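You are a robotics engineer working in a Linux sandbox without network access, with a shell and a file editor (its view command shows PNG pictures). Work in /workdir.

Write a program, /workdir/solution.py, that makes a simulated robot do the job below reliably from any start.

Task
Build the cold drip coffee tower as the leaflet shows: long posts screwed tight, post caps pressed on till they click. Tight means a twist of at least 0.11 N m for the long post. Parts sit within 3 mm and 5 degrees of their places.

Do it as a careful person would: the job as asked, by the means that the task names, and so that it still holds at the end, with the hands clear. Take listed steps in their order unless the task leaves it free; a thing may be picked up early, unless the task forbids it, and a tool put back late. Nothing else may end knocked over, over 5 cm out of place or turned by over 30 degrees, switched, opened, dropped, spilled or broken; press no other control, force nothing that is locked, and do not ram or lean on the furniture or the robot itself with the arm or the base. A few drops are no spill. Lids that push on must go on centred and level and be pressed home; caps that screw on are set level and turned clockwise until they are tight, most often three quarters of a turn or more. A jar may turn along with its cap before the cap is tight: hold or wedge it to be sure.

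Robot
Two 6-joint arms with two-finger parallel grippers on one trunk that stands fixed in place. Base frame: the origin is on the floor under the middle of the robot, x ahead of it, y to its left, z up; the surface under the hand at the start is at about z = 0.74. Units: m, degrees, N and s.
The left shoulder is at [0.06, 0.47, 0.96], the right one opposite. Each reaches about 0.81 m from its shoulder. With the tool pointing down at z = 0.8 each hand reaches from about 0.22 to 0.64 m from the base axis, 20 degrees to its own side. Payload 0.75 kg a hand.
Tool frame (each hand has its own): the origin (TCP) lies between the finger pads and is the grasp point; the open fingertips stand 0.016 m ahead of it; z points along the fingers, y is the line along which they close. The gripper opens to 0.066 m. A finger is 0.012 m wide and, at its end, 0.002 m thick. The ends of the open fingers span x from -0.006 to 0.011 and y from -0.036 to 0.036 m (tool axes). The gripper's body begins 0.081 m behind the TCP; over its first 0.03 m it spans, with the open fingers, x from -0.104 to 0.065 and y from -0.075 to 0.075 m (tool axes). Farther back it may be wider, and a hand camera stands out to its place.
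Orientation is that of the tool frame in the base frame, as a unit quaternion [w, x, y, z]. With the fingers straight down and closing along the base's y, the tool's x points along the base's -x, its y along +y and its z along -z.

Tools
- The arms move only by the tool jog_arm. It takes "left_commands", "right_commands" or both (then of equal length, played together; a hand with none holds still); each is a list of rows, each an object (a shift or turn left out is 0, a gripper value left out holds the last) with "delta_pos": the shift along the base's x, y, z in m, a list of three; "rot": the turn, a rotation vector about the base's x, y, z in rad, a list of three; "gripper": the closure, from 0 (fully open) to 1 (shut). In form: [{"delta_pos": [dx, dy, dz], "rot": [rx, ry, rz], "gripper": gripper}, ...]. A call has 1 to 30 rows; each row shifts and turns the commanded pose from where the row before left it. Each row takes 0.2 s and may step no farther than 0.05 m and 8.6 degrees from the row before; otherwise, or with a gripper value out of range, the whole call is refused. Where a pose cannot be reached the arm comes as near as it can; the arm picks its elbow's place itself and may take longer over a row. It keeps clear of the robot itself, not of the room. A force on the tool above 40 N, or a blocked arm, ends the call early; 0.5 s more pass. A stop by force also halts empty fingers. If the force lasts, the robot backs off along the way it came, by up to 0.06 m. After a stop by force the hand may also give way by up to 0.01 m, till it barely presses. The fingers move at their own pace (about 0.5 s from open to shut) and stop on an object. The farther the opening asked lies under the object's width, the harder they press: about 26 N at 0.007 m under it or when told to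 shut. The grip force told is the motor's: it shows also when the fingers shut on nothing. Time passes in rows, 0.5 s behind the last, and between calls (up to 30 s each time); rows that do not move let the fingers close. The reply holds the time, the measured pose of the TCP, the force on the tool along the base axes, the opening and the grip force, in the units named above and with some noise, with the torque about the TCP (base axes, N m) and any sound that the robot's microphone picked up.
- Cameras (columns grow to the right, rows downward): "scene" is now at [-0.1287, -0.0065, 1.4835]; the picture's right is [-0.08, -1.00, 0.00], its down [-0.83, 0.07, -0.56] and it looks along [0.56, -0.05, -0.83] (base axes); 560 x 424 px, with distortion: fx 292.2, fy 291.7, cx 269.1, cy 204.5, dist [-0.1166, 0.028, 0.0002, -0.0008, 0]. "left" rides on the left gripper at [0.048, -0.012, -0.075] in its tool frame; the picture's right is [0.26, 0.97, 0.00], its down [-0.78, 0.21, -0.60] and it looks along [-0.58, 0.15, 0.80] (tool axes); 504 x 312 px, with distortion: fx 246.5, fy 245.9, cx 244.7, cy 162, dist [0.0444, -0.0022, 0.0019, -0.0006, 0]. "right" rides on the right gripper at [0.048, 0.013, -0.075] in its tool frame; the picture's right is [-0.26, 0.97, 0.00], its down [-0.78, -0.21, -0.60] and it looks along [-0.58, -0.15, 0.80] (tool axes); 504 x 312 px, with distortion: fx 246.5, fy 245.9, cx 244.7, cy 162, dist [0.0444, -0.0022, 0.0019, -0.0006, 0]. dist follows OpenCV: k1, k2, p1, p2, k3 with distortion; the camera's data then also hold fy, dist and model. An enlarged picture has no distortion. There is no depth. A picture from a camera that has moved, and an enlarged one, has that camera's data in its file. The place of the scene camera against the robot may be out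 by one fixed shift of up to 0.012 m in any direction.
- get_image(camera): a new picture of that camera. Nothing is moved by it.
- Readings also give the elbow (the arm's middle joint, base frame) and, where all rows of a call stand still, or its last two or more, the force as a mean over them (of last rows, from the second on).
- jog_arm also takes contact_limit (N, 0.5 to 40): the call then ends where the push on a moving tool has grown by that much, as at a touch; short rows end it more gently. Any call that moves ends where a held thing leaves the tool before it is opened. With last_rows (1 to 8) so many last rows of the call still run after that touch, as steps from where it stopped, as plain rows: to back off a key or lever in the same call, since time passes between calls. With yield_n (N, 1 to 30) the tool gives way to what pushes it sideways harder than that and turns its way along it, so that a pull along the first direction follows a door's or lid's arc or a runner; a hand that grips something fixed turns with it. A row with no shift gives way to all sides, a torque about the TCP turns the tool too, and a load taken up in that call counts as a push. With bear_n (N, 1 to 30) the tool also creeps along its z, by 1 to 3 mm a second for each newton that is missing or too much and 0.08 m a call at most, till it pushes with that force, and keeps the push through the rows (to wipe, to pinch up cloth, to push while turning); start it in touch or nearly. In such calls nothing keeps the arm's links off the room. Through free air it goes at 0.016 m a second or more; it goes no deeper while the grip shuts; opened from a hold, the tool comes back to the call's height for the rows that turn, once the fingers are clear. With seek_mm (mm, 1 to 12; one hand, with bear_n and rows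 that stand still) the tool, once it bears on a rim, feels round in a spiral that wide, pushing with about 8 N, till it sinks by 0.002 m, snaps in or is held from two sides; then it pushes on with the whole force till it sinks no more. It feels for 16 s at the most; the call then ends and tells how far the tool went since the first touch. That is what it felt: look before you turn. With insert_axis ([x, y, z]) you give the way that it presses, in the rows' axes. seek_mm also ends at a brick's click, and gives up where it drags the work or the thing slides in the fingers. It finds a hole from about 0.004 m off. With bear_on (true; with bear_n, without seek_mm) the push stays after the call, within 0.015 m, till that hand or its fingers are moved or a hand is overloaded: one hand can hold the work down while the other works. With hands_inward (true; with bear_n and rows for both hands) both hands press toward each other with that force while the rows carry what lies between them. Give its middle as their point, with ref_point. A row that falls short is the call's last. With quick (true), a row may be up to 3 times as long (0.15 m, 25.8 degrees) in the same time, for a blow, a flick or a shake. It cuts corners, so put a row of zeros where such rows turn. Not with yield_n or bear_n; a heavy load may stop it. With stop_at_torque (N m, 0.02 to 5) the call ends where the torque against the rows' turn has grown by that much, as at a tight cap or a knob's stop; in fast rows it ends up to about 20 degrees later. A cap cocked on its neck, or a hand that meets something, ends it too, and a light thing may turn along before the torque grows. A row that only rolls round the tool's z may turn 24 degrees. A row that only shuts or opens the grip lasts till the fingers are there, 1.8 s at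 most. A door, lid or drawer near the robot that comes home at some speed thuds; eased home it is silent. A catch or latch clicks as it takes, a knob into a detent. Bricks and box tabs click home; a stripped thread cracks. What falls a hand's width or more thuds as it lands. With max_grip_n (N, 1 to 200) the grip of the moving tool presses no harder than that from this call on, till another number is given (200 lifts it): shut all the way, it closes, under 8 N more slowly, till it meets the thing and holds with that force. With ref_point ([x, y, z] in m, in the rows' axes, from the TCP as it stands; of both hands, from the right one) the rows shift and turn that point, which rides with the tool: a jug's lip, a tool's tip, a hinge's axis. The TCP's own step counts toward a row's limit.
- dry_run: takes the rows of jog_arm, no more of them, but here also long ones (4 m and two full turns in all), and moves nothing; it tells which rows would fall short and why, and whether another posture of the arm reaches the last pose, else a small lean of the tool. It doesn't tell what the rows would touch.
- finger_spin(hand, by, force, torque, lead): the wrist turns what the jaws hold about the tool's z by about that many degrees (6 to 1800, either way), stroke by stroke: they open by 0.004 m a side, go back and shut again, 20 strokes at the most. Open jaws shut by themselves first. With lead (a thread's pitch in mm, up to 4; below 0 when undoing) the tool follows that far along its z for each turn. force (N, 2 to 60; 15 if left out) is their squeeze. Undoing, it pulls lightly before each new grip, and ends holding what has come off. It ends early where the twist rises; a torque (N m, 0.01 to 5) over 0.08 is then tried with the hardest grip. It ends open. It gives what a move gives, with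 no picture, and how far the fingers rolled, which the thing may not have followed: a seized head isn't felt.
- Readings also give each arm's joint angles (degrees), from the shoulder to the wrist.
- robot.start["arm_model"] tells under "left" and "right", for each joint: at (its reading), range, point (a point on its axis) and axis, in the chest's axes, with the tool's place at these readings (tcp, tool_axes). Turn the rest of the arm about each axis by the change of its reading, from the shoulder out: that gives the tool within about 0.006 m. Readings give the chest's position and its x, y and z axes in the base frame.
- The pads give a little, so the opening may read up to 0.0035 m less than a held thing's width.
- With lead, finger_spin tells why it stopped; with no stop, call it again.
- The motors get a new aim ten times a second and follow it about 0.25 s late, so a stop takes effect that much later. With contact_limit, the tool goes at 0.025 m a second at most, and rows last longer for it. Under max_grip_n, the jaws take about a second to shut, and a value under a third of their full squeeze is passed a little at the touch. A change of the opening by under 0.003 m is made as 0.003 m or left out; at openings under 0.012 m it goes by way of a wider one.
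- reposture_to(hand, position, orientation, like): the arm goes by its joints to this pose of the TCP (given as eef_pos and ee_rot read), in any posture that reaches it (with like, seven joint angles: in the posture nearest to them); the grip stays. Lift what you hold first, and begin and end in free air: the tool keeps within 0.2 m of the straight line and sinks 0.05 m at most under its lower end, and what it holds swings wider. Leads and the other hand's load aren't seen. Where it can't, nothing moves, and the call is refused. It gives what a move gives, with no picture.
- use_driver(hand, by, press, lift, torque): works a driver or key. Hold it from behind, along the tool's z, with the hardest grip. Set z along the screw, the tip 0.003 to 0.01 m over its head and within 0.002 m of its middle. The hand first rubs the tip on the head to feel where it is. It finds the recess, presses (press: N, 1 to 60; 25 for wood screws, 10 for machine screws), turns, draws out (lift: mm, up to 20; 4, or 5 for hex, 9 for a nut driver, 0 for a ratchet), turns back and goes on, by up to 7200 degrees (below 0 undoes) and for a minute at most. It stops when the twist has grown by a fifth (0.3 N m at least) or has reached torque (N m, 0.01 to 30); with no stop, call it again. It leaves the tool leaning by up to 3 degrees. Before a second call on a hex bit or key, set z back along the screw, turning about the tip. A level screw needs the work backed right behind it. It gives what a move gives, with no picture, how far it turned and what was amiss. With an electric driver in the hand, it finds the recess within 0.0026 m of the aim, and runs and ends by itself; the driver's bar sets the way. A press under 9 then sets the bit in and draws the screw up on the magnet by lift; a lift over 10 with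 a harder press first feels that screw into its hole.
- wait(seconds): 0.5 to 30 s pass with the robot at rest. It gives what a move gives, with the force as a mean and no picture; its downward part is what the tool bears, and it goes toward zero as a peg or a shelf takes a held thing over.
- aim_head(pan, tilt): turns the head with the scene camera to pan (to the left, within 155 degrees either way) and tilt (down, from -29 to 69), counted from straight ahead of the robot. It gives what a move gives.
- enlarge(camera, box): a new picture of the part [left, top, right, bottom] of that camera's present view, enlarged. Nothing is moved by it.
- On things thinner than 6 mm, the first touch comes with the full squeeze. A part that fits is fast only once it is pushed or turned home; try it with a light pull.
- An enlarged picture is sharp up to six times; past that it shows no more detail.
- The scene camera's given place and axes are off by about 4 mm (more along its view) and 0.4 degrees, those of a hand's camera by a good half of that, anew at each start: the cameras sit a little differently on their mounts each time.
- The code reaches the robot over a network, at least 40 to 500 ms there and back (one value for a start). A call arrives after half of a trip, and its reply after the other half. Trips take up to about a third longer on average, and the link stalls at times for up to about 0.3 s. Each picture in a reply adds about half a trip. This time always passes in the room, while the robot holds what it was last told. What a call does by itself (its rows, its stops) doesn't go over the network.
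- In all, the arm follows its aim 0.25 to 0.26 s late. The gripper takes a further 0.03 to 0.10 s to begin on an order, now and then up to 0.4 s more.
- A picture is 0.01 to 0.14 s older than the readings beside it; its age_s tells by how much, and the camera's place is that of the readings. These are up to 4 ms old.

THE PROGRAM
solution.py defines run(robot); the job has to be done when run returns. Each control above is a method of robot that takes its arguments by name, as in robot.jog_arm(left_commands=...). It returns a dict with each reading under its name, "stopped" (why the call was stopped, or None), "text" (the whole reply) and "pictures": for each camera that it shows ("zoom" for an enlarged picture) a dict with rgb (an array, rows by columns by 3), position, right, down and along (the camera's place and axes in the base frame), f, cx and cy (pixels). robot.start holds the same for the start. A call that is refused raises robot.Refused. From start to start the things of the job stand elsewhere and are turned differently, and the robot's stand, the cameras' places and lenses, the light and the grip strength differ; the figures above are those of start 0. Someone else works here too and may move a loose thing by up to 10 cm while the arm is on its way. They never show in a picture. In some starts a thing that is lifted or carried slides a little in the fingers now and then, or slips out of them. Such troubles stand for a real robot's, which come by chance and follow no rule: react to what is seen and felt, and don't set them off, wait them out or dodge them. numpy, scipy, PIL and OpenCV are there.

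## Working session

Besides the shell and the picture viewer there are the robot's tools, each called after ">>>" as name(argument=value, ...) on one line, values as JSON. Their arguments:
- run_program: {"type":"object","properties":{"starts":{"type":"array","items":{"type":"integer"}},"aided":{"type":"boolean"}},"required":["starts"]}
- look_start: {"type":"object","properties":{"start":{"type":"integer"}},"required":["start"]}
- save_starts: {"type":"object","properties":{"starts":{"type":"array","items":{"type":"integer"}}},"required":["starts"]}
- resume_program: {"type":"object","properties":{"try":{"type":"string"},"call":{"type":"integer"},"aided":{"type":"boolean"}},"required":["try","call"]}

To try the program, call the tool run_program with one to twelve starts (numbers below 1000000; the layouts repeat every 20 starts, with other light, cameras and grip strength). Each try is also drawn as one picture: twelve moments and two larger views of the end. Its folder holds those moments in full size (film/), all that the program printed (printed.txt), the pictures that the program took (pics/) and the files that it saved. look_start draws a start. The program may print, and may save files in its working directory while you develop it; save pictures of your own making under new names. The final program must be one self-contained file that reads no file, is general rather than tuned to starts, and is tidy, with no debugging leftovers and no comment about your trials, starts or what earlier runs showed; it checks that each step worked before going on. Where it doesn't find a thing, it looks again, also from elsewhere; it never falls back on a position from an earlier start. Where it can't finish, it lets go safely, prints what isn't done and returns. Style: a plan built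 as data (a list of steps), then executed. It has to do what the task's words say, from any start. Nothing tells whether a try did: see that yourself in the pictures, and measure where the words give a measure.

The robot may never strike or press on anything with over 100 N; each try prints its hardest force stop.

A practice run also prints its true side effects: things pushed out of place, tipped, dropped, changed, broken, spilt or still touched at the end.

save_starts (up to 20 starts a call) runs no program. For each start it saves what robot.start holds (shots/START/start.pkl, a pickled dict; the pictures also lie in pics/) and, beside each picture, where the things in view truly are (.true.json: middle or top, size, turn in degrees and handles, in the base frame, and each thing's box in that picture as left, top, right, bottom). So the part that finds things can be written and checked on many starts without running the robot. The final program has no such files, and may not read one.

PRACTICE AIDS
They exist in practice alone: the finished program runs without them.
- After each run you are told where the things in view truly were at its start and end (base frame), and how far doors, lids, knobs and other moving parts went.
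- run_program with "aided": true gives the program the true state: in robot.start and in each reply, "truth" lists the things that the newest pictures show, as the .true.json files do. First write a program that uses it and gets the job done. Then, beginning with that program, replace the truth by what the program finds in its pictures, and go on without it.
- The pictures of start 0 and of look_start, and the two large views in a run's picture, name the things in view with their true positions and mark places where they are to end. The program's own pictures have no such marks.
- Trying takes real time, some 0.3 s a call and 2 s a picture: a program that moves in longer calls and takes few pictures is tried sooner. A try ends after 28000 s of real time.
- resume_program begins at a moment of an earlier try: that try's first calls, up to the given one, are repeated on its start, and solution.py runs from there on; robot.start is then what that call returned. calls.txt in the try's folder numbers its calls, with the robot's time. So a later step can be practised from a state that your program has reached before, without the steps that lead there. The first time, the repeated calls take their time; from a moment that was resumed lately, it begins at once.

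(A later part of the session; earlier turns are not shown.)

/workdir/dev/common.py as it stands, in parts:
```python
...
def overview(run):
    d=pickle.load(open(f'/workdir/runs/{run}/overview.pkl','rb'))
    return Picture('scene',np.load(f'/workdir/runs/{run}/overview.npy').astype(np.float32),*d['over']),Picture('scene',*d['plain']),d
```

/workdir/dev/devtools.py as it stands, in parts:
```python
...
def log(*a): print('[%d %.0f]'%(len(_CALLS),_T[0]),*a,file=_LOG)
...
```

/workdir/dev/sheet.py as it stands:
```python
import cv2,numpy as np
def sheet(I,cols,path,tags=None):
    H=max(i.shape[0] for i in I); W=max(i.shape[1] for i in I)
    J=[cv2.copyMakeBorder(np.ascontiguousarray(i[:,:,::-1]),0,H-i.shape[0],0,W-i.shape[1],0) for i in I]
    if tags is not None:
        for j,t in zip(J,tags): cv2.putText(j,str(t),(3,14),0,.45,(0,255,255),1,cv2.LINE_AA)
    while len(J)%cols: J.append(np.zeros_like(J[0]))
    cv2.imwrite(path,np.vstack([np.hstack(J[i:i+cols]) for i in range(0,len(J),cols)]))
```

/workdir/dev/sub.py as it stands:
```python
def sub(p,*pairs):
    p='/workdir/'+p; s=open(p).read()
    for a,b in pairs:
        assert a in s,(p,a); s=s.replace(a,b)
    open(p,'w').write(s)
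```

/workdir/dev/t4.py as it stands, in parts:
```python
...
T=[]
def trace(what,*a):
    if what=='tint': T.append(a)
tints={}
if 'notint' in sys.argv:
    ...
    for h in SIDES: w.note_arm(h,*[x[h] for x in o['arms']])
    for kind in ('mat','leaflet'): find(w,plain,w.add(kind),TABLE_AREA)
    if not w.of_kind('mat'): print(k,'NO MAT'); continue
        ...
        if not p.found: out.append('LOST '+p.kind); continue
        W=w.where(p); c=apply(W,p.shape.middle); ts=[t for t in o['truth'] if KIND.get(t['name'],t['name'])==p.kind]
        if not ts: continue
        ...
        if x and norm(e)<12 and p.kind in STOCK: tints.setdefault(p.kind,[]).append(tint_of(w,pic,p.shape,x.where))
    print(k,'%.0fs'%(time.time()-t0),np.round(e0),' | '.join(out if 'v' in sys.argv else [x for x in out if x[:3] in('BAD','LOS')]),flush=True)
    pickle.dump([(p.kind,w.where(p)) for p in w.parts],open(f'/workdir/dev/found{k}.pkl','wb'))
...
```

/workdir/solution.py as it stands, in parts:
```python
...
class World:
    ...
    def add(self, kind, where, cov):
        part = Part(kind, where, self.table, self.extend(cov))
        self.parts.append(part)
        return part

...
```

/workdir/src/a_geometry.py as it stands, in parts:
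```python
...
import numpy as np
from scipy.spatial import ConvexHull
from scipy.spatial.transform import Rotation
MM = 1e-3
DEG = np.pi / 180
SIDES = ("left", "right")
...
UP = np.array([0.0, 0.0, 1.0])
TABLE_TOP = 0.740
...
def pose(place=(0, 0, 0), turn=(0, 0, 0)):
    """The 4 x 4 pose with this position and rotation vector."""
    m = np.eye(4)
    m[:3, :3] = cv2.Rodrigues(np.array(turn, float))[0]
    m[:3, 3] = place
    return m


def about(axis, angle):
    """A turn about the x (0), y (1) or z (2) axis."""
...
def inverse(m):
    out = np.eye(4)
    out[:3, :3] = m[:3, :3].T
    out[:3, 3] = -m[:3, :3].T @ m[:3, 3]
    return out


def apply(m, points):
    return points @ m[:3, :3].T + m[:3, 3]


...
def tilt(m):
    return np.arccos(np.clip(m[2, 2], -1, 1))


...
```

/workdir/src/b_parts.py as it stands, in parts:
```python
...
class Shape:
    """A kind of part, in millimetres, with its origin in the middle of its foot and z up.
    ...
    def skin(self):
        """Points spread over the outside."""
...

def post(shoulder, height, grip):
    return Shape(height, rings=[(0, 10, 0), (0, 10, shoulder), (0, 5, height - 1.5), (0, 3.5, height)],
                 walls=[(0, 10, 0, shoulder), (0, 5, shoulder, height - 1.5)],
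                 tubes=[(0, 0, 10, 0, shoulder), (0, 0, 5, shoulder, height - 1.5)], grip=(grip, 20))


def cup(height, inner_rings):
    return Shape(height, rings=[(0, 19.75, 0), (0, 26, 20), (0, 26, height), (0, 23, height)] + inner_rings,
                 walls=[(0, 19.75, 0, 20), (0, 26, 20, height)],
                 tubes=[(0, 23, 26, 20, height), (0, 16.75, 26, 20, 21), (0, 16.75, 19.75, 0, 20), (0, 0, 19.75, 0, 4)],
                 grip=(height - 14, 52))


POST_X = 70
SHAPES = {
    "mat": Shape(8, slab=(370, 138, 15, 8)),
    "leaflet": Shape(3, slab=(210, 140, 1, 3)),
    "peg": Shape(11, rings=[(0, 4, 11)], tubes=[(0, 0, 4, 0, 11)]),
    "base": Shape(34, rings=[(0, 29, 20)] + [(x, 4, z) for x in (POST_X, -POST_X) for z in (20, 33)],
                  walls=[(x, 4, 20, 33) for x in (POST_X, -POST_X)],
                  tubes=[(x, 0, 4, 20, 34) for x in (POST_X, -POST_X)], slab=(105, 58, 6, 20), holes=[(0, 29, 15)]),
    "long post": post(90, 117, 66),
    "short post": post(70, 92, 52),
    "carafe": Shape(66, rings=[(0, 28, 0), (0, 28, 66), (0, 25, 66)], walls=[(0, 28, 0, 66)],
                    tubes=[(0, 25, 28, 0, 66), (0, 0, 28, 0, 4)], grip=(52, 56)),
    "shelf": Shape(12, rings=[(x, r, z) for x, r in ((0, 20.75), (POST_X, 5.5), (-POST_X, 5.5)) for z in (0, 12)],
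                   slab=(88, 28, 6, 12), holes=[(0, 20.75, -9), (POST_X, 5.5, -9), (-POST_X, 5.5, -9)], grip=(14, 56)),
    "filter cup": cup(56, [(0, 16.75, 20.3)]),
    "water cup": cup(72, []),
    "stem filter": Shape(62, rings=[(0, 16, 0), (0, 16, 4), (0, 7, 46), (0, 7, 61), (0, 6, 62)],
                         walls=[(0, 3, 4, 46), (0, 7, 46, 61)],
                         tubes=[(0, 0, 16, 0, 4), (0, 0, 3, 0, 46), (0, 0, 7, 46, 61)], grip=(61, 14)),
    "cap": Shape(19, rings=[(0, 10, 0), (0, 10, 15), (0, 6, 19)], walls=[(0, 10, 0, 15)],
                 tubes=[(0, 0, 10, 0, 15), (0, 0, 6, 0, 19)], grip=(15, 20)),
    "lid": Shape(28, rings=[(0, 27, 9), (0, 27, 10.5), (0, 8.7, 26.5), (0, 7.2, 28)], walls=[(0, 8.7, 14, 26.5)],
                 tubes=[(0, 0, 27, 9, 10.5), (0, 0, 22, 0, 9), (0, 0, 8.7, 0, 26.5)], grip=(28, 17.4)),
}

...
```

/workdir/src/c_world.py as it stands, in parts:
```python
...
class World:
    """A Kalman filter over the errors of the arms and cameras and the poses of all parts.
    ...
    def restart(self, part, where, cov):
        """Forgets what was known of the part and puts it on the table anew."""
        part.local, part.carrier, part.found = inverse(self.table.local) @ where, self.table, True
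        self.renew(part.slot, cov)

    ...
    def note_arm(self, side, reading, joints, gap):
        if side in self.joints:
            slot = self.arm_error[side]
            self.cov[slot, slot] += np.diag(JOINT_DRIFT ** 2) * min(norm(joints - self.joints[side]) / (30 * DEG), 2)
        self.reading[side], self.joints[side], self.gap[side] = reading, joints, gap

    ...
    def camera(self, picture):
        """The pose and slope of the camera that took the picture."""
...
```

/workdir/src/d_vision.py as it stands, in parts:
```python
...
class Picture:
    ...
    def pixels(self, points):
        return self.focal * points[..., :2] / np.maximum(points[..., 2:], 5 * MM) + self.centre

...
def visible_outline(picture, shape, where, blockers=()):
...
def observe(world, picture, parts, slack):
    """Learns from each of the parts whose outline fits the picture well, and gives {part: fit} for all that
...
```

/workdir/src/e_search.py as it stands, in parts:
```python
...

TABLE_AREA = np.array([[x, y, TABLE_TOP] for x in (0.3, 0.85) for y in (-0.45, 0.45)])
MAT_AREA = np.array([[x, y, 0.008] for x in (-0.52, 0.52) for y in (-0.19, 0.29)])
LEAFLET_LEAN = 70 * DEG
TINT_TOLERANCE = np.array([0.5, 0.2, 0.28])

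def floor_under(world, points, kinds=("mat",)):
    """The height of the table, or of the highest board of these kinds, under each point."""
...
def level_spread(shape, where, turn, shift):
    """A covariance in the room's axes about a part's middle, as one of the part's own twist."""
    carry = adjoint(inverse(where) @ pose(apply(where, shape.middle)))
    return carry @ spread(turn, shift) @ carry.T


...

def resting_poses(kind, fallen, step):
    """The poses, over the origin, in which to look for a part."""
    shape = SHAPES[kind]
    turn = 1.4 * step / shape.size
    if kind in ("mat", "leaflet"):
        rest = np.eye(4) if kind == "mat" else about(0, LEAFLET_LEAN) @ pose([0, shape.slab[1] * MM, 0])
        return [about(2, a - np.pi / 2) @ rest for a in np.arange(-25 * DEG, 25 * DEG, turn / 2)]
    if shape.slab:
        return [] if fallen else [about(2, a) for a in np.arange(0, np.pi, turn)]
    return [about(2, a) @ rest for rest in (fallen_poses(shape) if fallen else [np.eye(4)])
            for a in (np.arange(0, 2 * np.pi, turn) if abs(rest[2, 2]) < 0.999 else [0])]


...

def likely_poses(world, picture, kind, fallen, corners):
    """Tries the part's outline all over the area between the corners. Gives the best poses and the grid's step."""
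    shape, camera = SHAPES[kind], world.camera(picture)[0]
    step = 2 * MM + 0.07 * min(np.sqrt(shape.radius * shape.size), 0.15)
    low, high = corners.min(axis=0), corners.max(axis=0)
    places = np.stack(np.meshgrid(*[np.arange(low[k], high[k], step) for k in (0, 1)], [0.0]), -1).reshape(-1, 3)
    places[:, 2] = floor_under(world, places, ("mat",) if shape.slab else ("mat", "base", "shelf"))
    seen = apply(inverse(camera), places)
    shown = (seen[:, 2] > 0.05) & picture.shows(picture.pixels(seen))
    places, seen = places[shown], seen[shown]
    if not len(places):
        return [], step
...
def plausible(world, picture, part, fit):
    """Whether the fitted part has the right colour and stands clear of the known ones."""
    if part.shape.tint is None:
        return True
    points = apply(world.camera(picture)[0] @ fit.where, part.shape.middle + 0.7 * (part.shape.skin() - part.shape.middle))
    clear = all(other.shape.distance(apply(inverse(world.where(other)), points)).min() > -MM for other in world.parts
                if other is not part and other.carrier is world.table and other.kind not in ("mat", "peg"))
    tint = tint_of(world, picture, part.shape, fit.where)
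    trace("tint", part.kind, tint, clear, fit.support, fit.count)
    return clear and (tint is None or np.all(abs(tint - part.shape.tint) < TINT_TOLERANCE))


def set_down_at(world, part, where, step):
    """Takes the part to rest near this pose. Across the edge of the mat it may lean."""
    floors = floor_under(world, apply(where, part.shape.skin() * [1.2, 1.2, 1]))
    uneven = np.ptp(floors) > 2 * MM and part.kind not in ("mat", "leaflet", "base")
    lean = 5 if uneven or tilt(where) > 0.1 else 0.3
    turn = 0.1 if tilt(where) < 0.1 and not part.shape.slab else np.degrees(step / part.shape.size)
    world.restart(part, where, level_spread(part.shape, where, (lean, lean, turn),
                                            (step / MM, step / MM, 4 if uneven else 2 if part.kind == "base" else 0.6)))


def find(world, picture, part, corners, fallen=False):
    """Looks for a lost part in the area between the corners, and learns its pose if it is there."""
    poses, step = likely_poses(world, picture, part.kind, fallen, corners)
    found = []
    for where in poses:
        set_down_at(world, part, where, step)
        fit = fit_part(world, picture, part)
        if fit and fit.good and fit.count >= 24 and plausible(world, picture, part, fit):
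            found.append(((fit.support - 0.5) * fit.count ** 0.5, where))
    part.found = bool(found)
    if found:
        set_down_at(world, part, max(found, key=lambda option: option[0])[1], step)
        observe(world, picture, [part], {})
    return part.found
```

```bash
cd /workdir; python3 - <<'E'
exec(open('/workdir/dev/sub.py').read())
sub('src/b_parts.py',('slab=(210, 140, 1, 3)','slab=(210, 148.5, 1, 3)'))
sub('src/e_search.py',('''TABLE_AREA = np.array([[x, y, TABLE_TOP] for x in (0.3, 0.85) for y in (-0.45, 0.45)])
''',''),('70 * DEG','64 * DEG'),
('''    if kind in ("mat", "leaflet"):
        rest = np.eye(4) if kind == "mat" else about(0, LEAFLET_LEAN) @ pose([0, shape.slab[1] * MM, 0])
        return [about(2, a - np.pi / 2) @ rest for a in np.arange(-25 * DEG, 25 * DEG, turn / 2)]
''',''),
('0.07 * min(np.sqrt(shape.radius * shape.size), 0.15)','0.07 * np.sqrt(shape.radius * shape.size)'),
('''    if part.shape.tint is None:
        return True
''',''),
(''' and part.kind not in ("mat", "leaflet", "base")''',''' and part.kind != "base"'''),
('''def resting_poses(kind, fallen, step):
    """The poses, over the origin, in which to look for a part."""
    shape = SHAPES[kind]
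''','''def resting_poses(shape, fallen, step):
    """The poses, over the origin, in which to look for a part."""
'''),
('''def likely_poses(world, picture, kind, fallen, corners):''','''def likely_poses(world, picture, shape, fallen, corners):'''),
('''    shape, camera = SHAPES[kind], world.camera(picture)[0]
''','''    camera = world.camera(picture)[0]
'''),
('resting_poses(kind, fallen, step)','resting_poses(shape, fallen, step)'),
('likely_poses(world, picture, part.kind, fallen','likely_poses(world, picture, part.shape, fallen'),
)
s=open('src/e_search.py').read()
s+='''

def find_board(world, picture, part):
    """Finds the mat as a grey field within the wood, or the leaflet as a white one within darker things."""
    red, green, blue = np.moveaxis(picture.smooth + 10, -1, 0)
    half = np.array([*part.shape.slab[:2], 1e3]) * MM
    if part.kind == "mat":
        field, rest = np.clip(np.log(blue / red) / 0.35, -1, 0), np.eye(4)
    else:
        field = np.clip(np.minimum(red, blue) / np.percentile(blue, 98), 0.4, 0.8) / 0.4
        rest = about(0, LEAFLET_LEAN) @ pose([0, half[1], 0])
    rim = part.shape.edge_points[:len(part.shape.edge_points) // 2:2]
    bands = np.array([rim * (1 + offset * MM / half) for offset in (-25, -7, 7, 25)])
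    into_camera = inverse(world.camera(picture)[0])
    places = np.array([[x, y, TABLE_TOP] for x in np.arange(0.25, 0.85, 0.01) for y in np.arange(-0.4, 0.4, 0.01)])
    best = -np.inf, None
    for turn in np.arange(-120, -59, 2.5) * DEG:
        points = apply(into_camera, places[:, None] + apply(about(2, turn) @ rest, bands.reshape(-1, 3)))
        values = cv2.remap(field, picture.pixels(points).astype(np.float32), None, cv2.INTER_LINEAR,
                           borderMode=cv2.BORDER_REPLICATE).reshape(len(places), 2, -1).mean(axis=2)
        contrast = values @ [1, -1]
        if contrast.max() > best[0]:
            best = contrast.max(), pose(places[contrast.argmax()], UP * turn) @ rest
    trace("board", part.kind, best[0])
    if best[0] > 0.3:
        lean = 0.1 if part.kind == "mat" else 1
        world.restart(part, best[1], level_spread(part.shape, best[1], (lean, lean, 1.5), (6, 6, 0.3)))
        observe(world, picture, [part], {})
'''
open('src/e_search.py','w').write(s)
sub('dev/t4.py',("find(w,plain,w.add(kind),TABLE_AREA)","find_board(w,plain,w.add(kind))"),("    if what=='tint': T.append(a)","    if what=='tint': T.append(a)\n    if what=='board': print(a,end=' ')"),
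("ts=[t for t in o['truth']","ts=[t for t in o['truth']"),("if x[:3] in('BAD','LOS')","if x[:3] in('BAD','LOS','mat','lea')"))
E
(timeout 550 python3 dev/t4.py 0 1 2 3 4 notint > /tmp/a.txt &  timeout 550 python3 dev/t4.py 5 6 7 8 9 notint > /tmp/b.txt; wait); cat /tmp/a.txt /tmp/b.txt
```

```text
('mat', np.float64(0.41307446360588074)) ('leaflet', np.float64(0.6014022827148438)) 0 20s [ 7. -8. -0.] mat 0,0,-5 t0/0 s0.58/126 | leafle -10,-5,1 t62/0 s0.85/48
('mat', np.float64(0.475104421377182)) ('leaflet', np.float64(0.3951789140701294)) 1 18s [ -7. -66.  -0.] mat 0,0,-5 t0/0 s0.71/130 | leafle -20,54,1 t61/0 s0.98/50 | BAD base 1,53,3 t0/0 s0.93/260 | BAD shelf 1,53,0 t0/0 s0.98/252 | BAD shelf 6,55,-2 t0/0 s0.97/254 | BAD carafe 4,55,-0 t0/0 s0.83/141 | BAD waterc 2,53,0 t0/0 s0.90/161 | BAD filter 11,57,-7 t0/0 s0.96/179 | BAD lid 2,52,0 t0/0 s0.75/144 | BAD longpo 5,54,0 t0/0 s0.98/98 | BAD longpo 4,54,0 t0/0 s0.95/98 | BAD shortp 3,52,-0 t0/0 s0.94/98 | BAD shortp 3,52,-0 t0/0 s0.91/98 | BAD stemfi 4,54,0 t1/0 s0.76/170 | BAD cap 3,54,-1 t0/0 s0.95/82 | BAD cap 3,53,1 t0/0 s0.88/82
('mat', np.float64(0.6348667144775391)) ('leaflet', np.float64(0.7153904438018799)) 2 26s [-2.  6. -0.] mat 0,0,-5 t0/0 s0.94/123 | leafle -22,3,1 t62/0 s0.98/49
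('mat', np.float64(0.567699670791626)) ('leaflet', np.float64(0.35611236095428467)) 3 17s [-1. -6. -0.] mat 0,0,-4 t0/0 s0.88/121 | leafle -23,2,1 t62/0 s1.00/45
('mat', np.float64(0.5978060662746429)) ('leaflet', np.float64(0.5958290100097656)) 4 15s [ 8. 10. -0.] mat 0,0,-4 t0/0 s0.90/126 | leafle -24,-2,1 t61/0 s0.87/47
base         4 mean [ 0.14  0.27 -0.41] min [ 0.08  0.26 -0.45] max [ 0.23  0.28 -0.38]
shelf        8 mean [ 0.04  0.26 -0.41] min [-0.1   0.24 -0.48] max [ 0.18  0.28 -0.37]
carafe       4 mean [0.31 0.03 0.02] min [ 0.26  0.02 -0.03] max [0.36 0.03 0.06]
water cup    4 mean [-0.14 -0.43  0.46] min [-0.2  -0.47  0.39] max [-0.08 -0.4   0.5 ]
filter cup   4 mean [ 0.65  0.06 -0.16] min [ 0.6   0.05 -0.2 ] max [ 0.68  0.07 -0.13]
lid          4 mean [-0.54  0.3  -0.17] min [-0.55  0.28 -0.21] max [-0.54  0.32 -0.13]
long post    8 mean [-0.3   0.34 -0.23] min [-0.36  0.32 -0.3 ] max [-0.24  0.36 -0.16]
short post   8 mean [-0.61  0.29 -1.01] min [-0.66  0.26 -1.1 ] max [-0.55  0.32 -0.97]
stem filter  4 mean [-0.18  0.06  0.01] min [-0.27  0.   -0.07] max [-0.05  0.09  0.1 ]
cap          8 mean [-0.76  0.02  0.06] min [-0.95  0.   -0.  ] max [-0.49  0.04  0.09]
('mat', np.float64(0.5256251692771912)) ('leaflet', np.float64(0.6393928527832031)) 5 15s [-5. -6. -0.] mat 0,0,-5 t0/0 s0.95/115 | leafle -22,2,1 t62/0 s1.00/44
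('mat', np.float64(0.4295837879180908)) ('leaflet', np.float64(0.47111427783966064)) 6 19s [  5. -11.  -0.] mat 0,0,-4 t0/0 s0.91/118 | leafle -8,-0,1 t65/0 s0.64/50
('mat', np.float64(0.6754055470228195)) ('leaflet', np.float64(0.5196107625961304)) 7 15s [-5. -0. -0.] mat 0,0,-6 t0/0 s0.94/112 | BAD shelf 18,4,-9 t10/11 s0.71/248
('mat', np.float64(0.551833987236023)) ('leaflet', np.float64(0.5816764831542969)) 8 16s [ 2. -2. -0.] mat 0,0,-5 t0/0 s0.88/120 | leafle -24,1,2 t62/0 s0.94/49
('mat', np.float64(0.5601851940155029)) ('leaflet', np.float64(0.5550844669342041)) 9 16s [ 3. 15. -0.] mat 0,0,-5 t0/0 s0.91/122 | leafle -12,2,1 t65/0 s0.71/55
base         5 mean [ 0.14  0.27 -0.4 ] min [ 0.02  0.27 -0.47] max [ 0.24  0.28 -0.36]
shelf        9 mean [ 0.08  0.27 -0.4 ] min [-0.04  0.25 -0.47] max [ 0.19  0.28 -0.36]
carafe       5 mean [0.31 0.03 0.03] min [ 0.22  0.03 -0.03] max [0.36 0.04 0.07]
water cup    5 mean [-0.16 -0.38  0.47] min [-0.29 -0.43  0.44] max [-0.11 -0.35  0.52]
filter cup   5 mean [ 0.55  0.08 -0.16] min [ 0.32  0.07 -0.23] max [ 0.7   0.09 -0.13]
lid          5 mean [-0.57  0.3  -0.15] min [-0.66  0.28 -0.21] max [-0.5   0.31 -0.1 ]
long post    10 mean [-0.31  0.36 -0.22] min [-0.44  0.35 -0.32] max [-0.16  0.37 -0.16]
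short post   10 mean [-0.63  0.3  -1.03] min [-0.72  0.25 -1.21] max [-0.52  0.34 -0.89]
stem filter  5 mean [-0.18  0.02  0.06] min [-0.23  0.   -0.01] max [-0.12  0.07  0.12]
cap          10 mean [-0.78  0.03  0.06] min [-1.02  0.01 -0.  ] max [-0.65  0.04  0.11]
```

```bash
cd /workdir; python3 - <<'E'
exec(open('/workdir/dev/sub.py').read())
s=open('src/e_search.py').read()
a=s.index('def set_down_at('); b=s.index('def find(world')
s=s[:a]+'''def set_down_at(world, part, where, step):
    """Takes the part to rest near this pose. Across the edge of the mat it may lean."""
    points, middle = apply(where, part.shape.skin()), apply(where, part.shape.middle)
    uneven = np.ptp(floor_under(world, middle + 1.2 * (points - middle))) > 2 * MM and part.kind != "base"
    if uneven:
        x, y, _ = (points - middle).T
        roll, pitch, rise = linprog([0, 0, 1], -np.c_[y, -x, np.ones(len(x))], points[:, 2] - floor_under(world, points),
                                    bounds=[(-0.25, 0.25), (-0.25, 0.25), (None, None)]).x
        where = pose(middle + UP * rise, [roll, pitch, 0]) @ pose(-middle) @ where
    upright = tilt(where) < 0.3
    lean = 4 if uneven or not upright else 0.3
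    turn = 0.1 if upright and not part.shape.slab else np.degrees(step / part.shape.size)
    height = 3 if uneven else 2 if part.kind == "base" else 0.6
    world.restart(part, where, level_spread(part.shape, where, (lean, lean, turn), (step / MM, step / MM, height)))


'''+s[b:]
s=s.replace("contrast = values @ [1, -1]","contrast = values @ [1, -2]").replace("np.clip(np.log(blue / red) / 0.35, -1, 0)","np.clip(1 + np.log(blue / red) / 0.35, 0, 1)").replace("np.clip(np.minimum(red, blue) / np.percentile(blue, 98), 0.4, 0.8) / 0.4","np.clip(np.minimum(red, blue) / np.percentile(blue, 98) / 0.4 - 1, 0, 1)")
s=s.replace("""        contrast = values @ [1, -2]
        if contrast.max() > best[0]:
            best = contrast.max(), pose(places[contrast.argmax()], UP * turn) @ rest
    trace("board", part.kind, best[0])
    if best[0] > 0.3:""","""        contrast = values @ [1, -2] / (1 + values[:, 1])
        if contrast.max() > best[0]:
            best = contrast.max(), pose(places[contrast.argmax()], UP * turn) @ rest
    trace("board", part.kind, best[0])
    if best[0] > -10:""").replace(" / (1 + values[:, 1])","")
open('src/e_search.py','w').write(s)
sub('src/a_geometry.py',('from scipy.spatial import ConvexHull','from scipy.optimize import linprog\nfrom scipy.spatial import ConvexHull'))
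sub('src/e_search.py',('64 * DEG','62.5 * DEG'),('[0.5, 0.2, 0.28]','[0.55, 0.17, 0.3]'))
sub('src/b_parts.py',('def post(shoulder, height, grip):','def post(shoulder, height, grip, tint):'),('grip=(grip, 20))','grip=(grip, 20), waist=grip - 10,\n                 tint=tint)'),
('def cup(height, inner_rings):','def cup(height, inner_rings, tint):'),('grip=(height - 14, 52))','grip=(height - 14, 52), waist=height - 18, tint=tint)'),
('holes=[(0, 29, 15)]),','holes=[(0, 29, 15)],\n                  grip=(38, 8), tint=(0.14, 0.27, -0.41)),'),
('post(90, 117, 66)','post(90, 117, 66, (-0.3, 0.35, -0.22))'),('post(70, 92, 52)','post(70, 92, 52, (-0.62, 0.3, -1.0))'),
('grip=(52, 56)),','grip=(52, 56), waist=44, tint=(0.25, 0.03, 0.02)),'),
('(-POST_X, 5.5, -9)], grip=(14, 56)),','(-POST_X, 5.5, -9)],\n                   grip=(14, 56), tint=(0.06, 0.27, -0.41)),'),
('cup(56, [(0, 16.75, 20.3)])','cup(56, [(0, 16.75, 20.3)], (0.5, 0.07, -0.16))'),('cup(72, [])','cup(72, [], (-0.15, -0.4, 0.46))'),
('(0, 0, 7, 46, 61)], grip=(61, 14)),','(0, 0, 7, 46, 61)],\n                         grip=(61, 14), waist=54, tint=(-0.1, 0.04, 0.03)),'),
('grip=(15, 20)),','grip=(15, 20), waist=9, tint=(-0.85, 0.02, 0.06)),'),
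('(0, 0, 8.7, 0, 26.5)], grip=(28, 17.4)),','(0, 0, 8.7, 0, 26.5)],\n                 grip=(28, 17.4), waist=22, tint=(-0.55, 0.3, -0.16)),'),
('"peg": Shape(11, rings=[(0, 4, 11)], tubes=[(0, 0, 4, 0, 11)]),','"peg": Shape(11, rings=[(0, 4, 11)], tubes=[(0, 0, 4, 0, 11)], grip=(15, 8)),'))
sub('dev/t4.py',("print(a,end=' ')","print(a[0],round(a[1],2),end=' ')"))
E
(timeout 550 python3 dev/t4.py 0 1 2 3 4 > /tmp/a.txt &  timeout 550 python3 dev/t4.py 5 6 8 9 > /tmp/b.txt; python3 dev/t4.py 7 v >> /tmp/b.txt; wait); cat /tmp/a.txt /tmp/b.txt
```

```text
mat 0.11 leaflet 0.36 0 14s [  7. -10.  -0.] mat 0,0,-5 t0/0 s0.57/126 | leafle -9,-0,-1 t62/0 s0.76/48
mat 0.38 leaflet 0.07 1 26s [ -5. -37.  -0.] mat 0,0,-6 t0/0 s0.91/112 | leafle -159,593,-0 t62/0 s0.31/57 | BAD filter 215,-218,-10 t92/0 s0.63/190 | BAD longpo 10,65,0 t1/0 s0.95/98 | BAD shortp 1,61,-0 t1/0 s0.92/98
mat 0.57 leaflet 0.58 2 23s [-1.  3. -0.] mat 0,0,-5 t0/0 s0.93/123 | leafle -20,2,-0 t61/0 s0.98/49
mat 0.41 leaflet -0.01 3 16s [ 1. -8. -0.] mat 0,0,-4 t0/0 s0.89/116 | leafle -200,546,-1 t62/0 s0.11/34
mat 0.53 leaflet 0.32 4 16s [ 3. 11. -0.] mat 0,0,-4 t0/0 s0.91/126 | leafle -11,2,-1 t63/0 s0.92/47
mat 0.47 leaflet 0.41 5 14s [-3. -7. -0.] mat 0,0,-5 t0/0 s0.93/116 | leafle -21,2,-0 t61/0 s1.00/44
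mat 0.14 leaflet 0.06 6 15s [ 4. -8. -0.] mat 0,0,-4 t0/0 s0.91/118 | leafle -5,-1,-1 t64/0 s0.66/50
mat 0.45 leaflet 0.28 8 13s [ 4. -3. -0.] mat 0,0,-5 t0/0 s0.88/120 | leafle -22,1,0 t61/0 s0.92/49
mat 0.41 leaflet 0.24 9 14s [ 3. 13. -0.] mat 0,0,-5 t0/0 s0.91/122 | leafle -15,3,-1 t62/0 s0.57/48
mat 0.53 leaflet 0.14 7 15s [ 3.  4. -0.] mat 0,0,-5 t0/0 s0.92/110 | base 0,0,1 t0/0 s0.91/254 | shelf 0,-1,-3 t8/8 s0.99/248 | shelf 5,2,-2 t10/11 s0.98/248 | carafe 3,-1,-3 t0/0 s0.87/142 | waterc 0,-1,-2 t0/0 s0.94/165 | filter 2,1,-0 t0/0 s0.97/179 | lid -2,1,1 t1/0 s0.75/143 | longpo 2,1,0 t0/0 s0.95/97 | longpo 2,1,0 t0/0 s0.92/88 | shortp -0,-1,-0 t0/0 s0.97/97 | shortp -1,-1,-0 t0/0 s0.93/97 | stemfi 2,1,-0 t1/0 s0.91/170 | cap 1,-0,-1 t1/0 s0.87/81 | cap 1,1,1 t0/0 s0.85/81
```

```bash
cd /workdir; python3 - <<'E'
exec(open('/workdir/dev/sub.py').read())
s=open('src/e_search.py').read()
a=s.index('def find_board(')
s=s[:a]+'''def find_board(world, picture, part):
    """Lays the mat over as much grey as it can cover, or the leaflet over as much white."""
    red, green, blue = np.moveaxis(picture.smooth + 5, -1, 0)
    warmth = np.log(red / blue)
    length, width = np.array(part.shape.slab[:2]) * MM
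    if part.kind == "mat":
        shade = green / np.median(green[warmth > np.percentile(warmth, 85)])
        field = np.clip(2 - warmth / 0.14, 0, 1) * np.clip(shade / 0.12 - 3.3, 0, 1) * (shade < 1.3)
        rest, distances = np.eye(4), np.arange(0.28, 0.6, 0.008)
    else:
        field = np.clip(blue / np.percentile(blue, 98) / 0.2 - 3.3, 0, 1)
        rest, distances = about(0, LEAFLET_LEAN) @ pose([0, width, 0]), np.arange(0.45, 0.85, 0.008)
    field = cv2.GaussianBlur(field.astype(np.float32), (0, 0), 3)
    face = np.array([[x, y, 0] for x in np.linspace(-1, 1, 31)[1::2] for y in np.linspace(-1, 1, 21)[1::2]])
    face = np.vstack([face * [length, width, 0], part.shape.edge_points[::3] * [1, 1, 0]])
    into_camera = inverse(world.camera(picture)[0])
    places = np.array([[x, y, TABLE_TOP] for x in distances for y in np.arange(-0.4, 0.4, 0.008)])
    best = 0.3, None
    for turn in np.arange(-116, -63, 2) * DEG:
        pixels = picture.pixels(apply(into_camera, places[:, None] + apply(about(2, turn) @ rest, face)))
        cover = cv2.remap(field, pixels.astype(np.float32), None, cv2.INTER_LINEAR).mean(axis=1)
        if cover.max() > best[0]:
            best = cover.max(), pose(places[cover.argmax()], UP * turn) @ rest
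    trace("board", part.kind, best[0], field)
    if best[1] is not None:
        lean = 0.1 if part.kind == "mat" else 1
        world.restart(part, best[1], level_spread(part.shape, best[1], (lean, lean, 1.5), (6, 6, 0.3)))
        observe(world, picture, [part], {})
'''
s=s.replace("fit and fit.good and fit.count >= 24 and plausible","fit and fit.good and fit.count >= 24 and fit.support > 0.7 and plausible")
open('src/e_search.py','w').write(s)
E
cat > dev/t5.py <<'E'
exec(open('/workdir/dev/common.py').read())
I=[]
def trace(what,*a):
    if what=='board': F.append(a[2]); print(a[0],round(a[1],2),end=' ')
for k in sys.argv[1:]:
    pic,plain,o=overview('013_start'+k); w=World(); F=[]
    for h in SIDES: w.note_arm(h,*[x[h] for x in o['arms']])
    for kind in ('mat','leaflet'): find_board(w,plain,w.add(kind))
    im=(plain.rgb*.6).astype(np.uint8); im[...,1]+=(F[0]*100).astype(np.uint8); im[...,2]+=(F[1]*100).astype(np.uint8)
    f=observe(w,pic,w.parts,{})
    for p in w.parts:
        print([np.round((w.where(p)[:2,3]-t['centre'][:2])*1e3) for t in o['truth'] if p.kind in t['name']],round(f[p].support,2),end=' ')
        for x,y in visible_outline(plain,p.shape,inverse(w.camera(plain)[0])@w.where(p)).pixels: im[int(y+.5),int(x+.5)]=255,0,0
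    print(); I.append(im[40:320,20:540])
sheet(I,3,'/workdir/pics/a.png')
E
python3 dev/t5.py 0 1 2 3 4 5 6 7 9
```

```text
mat 0.67 leaflet 0.67 [array([ 7., -1.])] 0.86 [array([ 70., -24.])] 0.54 
mat 0.56 leaflet 0.72 [array([  1., -65.])] 0.69 [array([  2., -16.])] 0.77 
mat 0.63 leaflet 0.63 [array([ 9., 15.])] 0.88 [array([55., -5.])] 0.36 
mat 0.71 leaflet 0.82 [array([11.,  5.])] 0.8 [array([3., 9.])] 0.7 
mat 0.61 leaflet 0.69 [array([18.,  7.])] 0.85 [array([69.,  8.])] 0.3 
mat 0.6 leaflet 0.69 [array([7., 0.])] 0.88 [array([ 62., -24.])] 0.44 
mat 0.65 leaflet 0.75 [array([10., -6.])] 0.78 [array([ 66., -22.])] 0.43 
mat 0.68 leaflet 0.68 [array([10., -2.])] 0.8 [] 0.46 
mat 0.65 leaflet 0.67 [array([16., 11.])] 0.85 [array([14.,  9.])] 0.55 
```

View /workdir/pics/a.png

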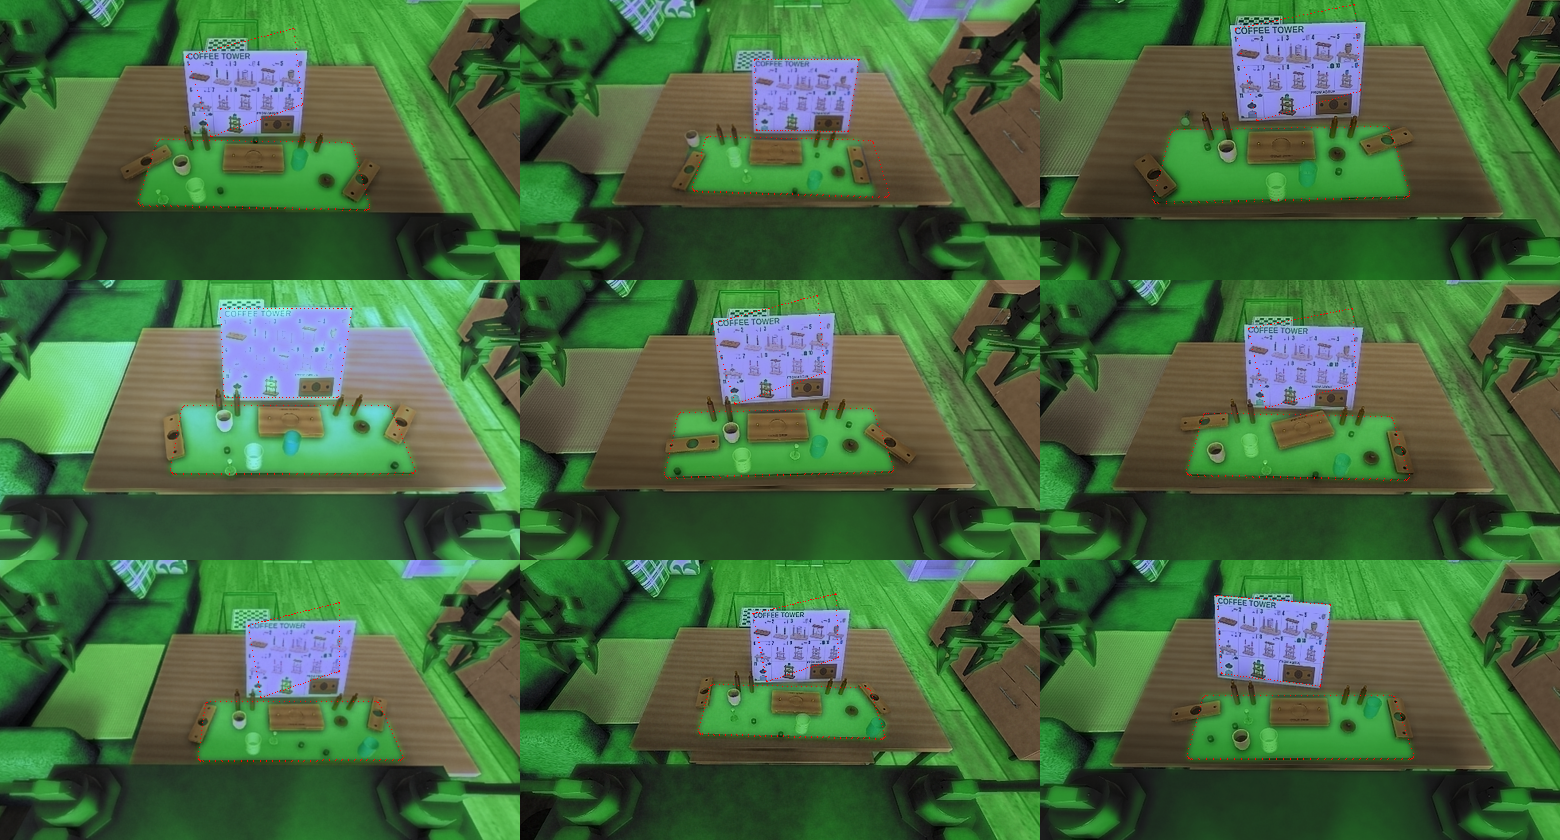

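```bash
cd /workdir; python3 - <<'E'
exec(open('/workdir/dev/sub.py').read())
s=open('src/e_search.py').read()
a=s.index('def find_board(')
s=s[:a]+'''def find_board(world, picture, part):
    """Finds the mat as a grey field, or the leaflet as a white one, that does not go on beyond its rim."""
    red, green, blue = np.moveaxis(picture.smooth + 5, -1, 0)
    warmth = np.log(red / blue)
    half = np.array([*part.shape.slab[:2], np.inf]) * MM
    if part.kind == "mat":
        shade = green / np.median(green[warmth > np.percentile(warmth, 85)])
        field = np.clip(2 - warmth / 0.14, 0, 1) * np.clip(shade / 0.12 - 3.3, 0, 1) * (shade < 1.3)
        rest, distances = np.eye(4), np.arange(0.28, 0.6, 0.008)
    else:
        field = np.clip(blue / np.percentile(blue, 98) / 0.2 - 3.3, 0, 1)
        rest, distances = about(0, LEAFLET_LEAN) @ pose([0, half[1], 0]), np.arange(0.45, 0.85, 0.008)
    rim = part.shape.edge_points[:len(part.shape.edge_points) // 2:2]
    bands = np.vstack([rim * (1 + offset * MM / half) for offset in (-30, -8, 8, 20)])
    into_camera = inverse(world.camera(picture)[0])
    places = np.array([[x, y, TABLE_TOP] for x in distances for y in np.arange(-0.4, 0.4, 0.008)])
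    best = -np.inf, None
    for turn in np.arange(-116, -63, 2) * DEG:
        pixels = picture.pixels(apply(into_camera, places[:, None] + apply(about(2, turn) @ rest, bands)))
        values = cv2.remap(field.astype(np.float32), pixels.astype(np.float32), None, cv2.INTER_LINEAR)
        inner, outer = values.reshape(len(places), 2, -1).mean(axis=2).T
        contrast = np.where(inner > 0.4, inner - 3 * outer, -np.inf)
        if contrast.max() > best[0]:
            best = contrast.max(), pose(places[contrast.argmax()], UP * turn) @ rest
    trace("board", part.kind, best[0], field)
    if best[1] is not None:
        lean = 0.1 if part.kind == "mat" else 1
        world.restart(part, best[1], level_spread(part.shape, best[1], (lean, lean, 1.5), (6, 6, 0.3)))
        observe(world, picture, [part], {})
'''
open('src/e_search.py','w').write(s)
E
python3 dev/t5.py 0 1 2 3 4 5 6 7 8 9
```

```text
mat 0.26 leaflet 0.65 [array([6., 1.])] 0.56 [array([-1., -3.])] 0.75 
mat 0.52 leaflet 0.24 [array([  2., -17.])] 0.79 [array([-16., -14.])] 0.53 
mat 0.72 leaflet 0.7 [array([5., 9.])] 0.88 [array([-14.,  11.])] 0.96 
mat 0.3 leaflet 0.31 [array([10., -2.])] 0.79 [array([-2.,  2.])] 0.84 
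mat 0.62 leaflet 0.64 [array([9., 7.])] 0.79 [array([-1.,  7.])] 0.92 
mat 0.59 leaflet 0.68 [array([-5., -9.])] 0.87 [array([-9., 14.])] 0.57 
mat 0.23 leaflet 0.62 [array([ 11., -13.])] 0.79 [array([ -8., -13.])] 0.89 
mat 0.43 leaflet 0.66 [array([3., 9.])] 0.7 [] 0.75 
mat 0.52 leaflet 0.58 [array([ 3., -1.])] 0.8 [array([-17.,  -0.])] 0.9 
mat 0.41 leaflet 0.56 [array([12.,  8.])] 0.85 [array([ 5., -3.])] 0.41 
```

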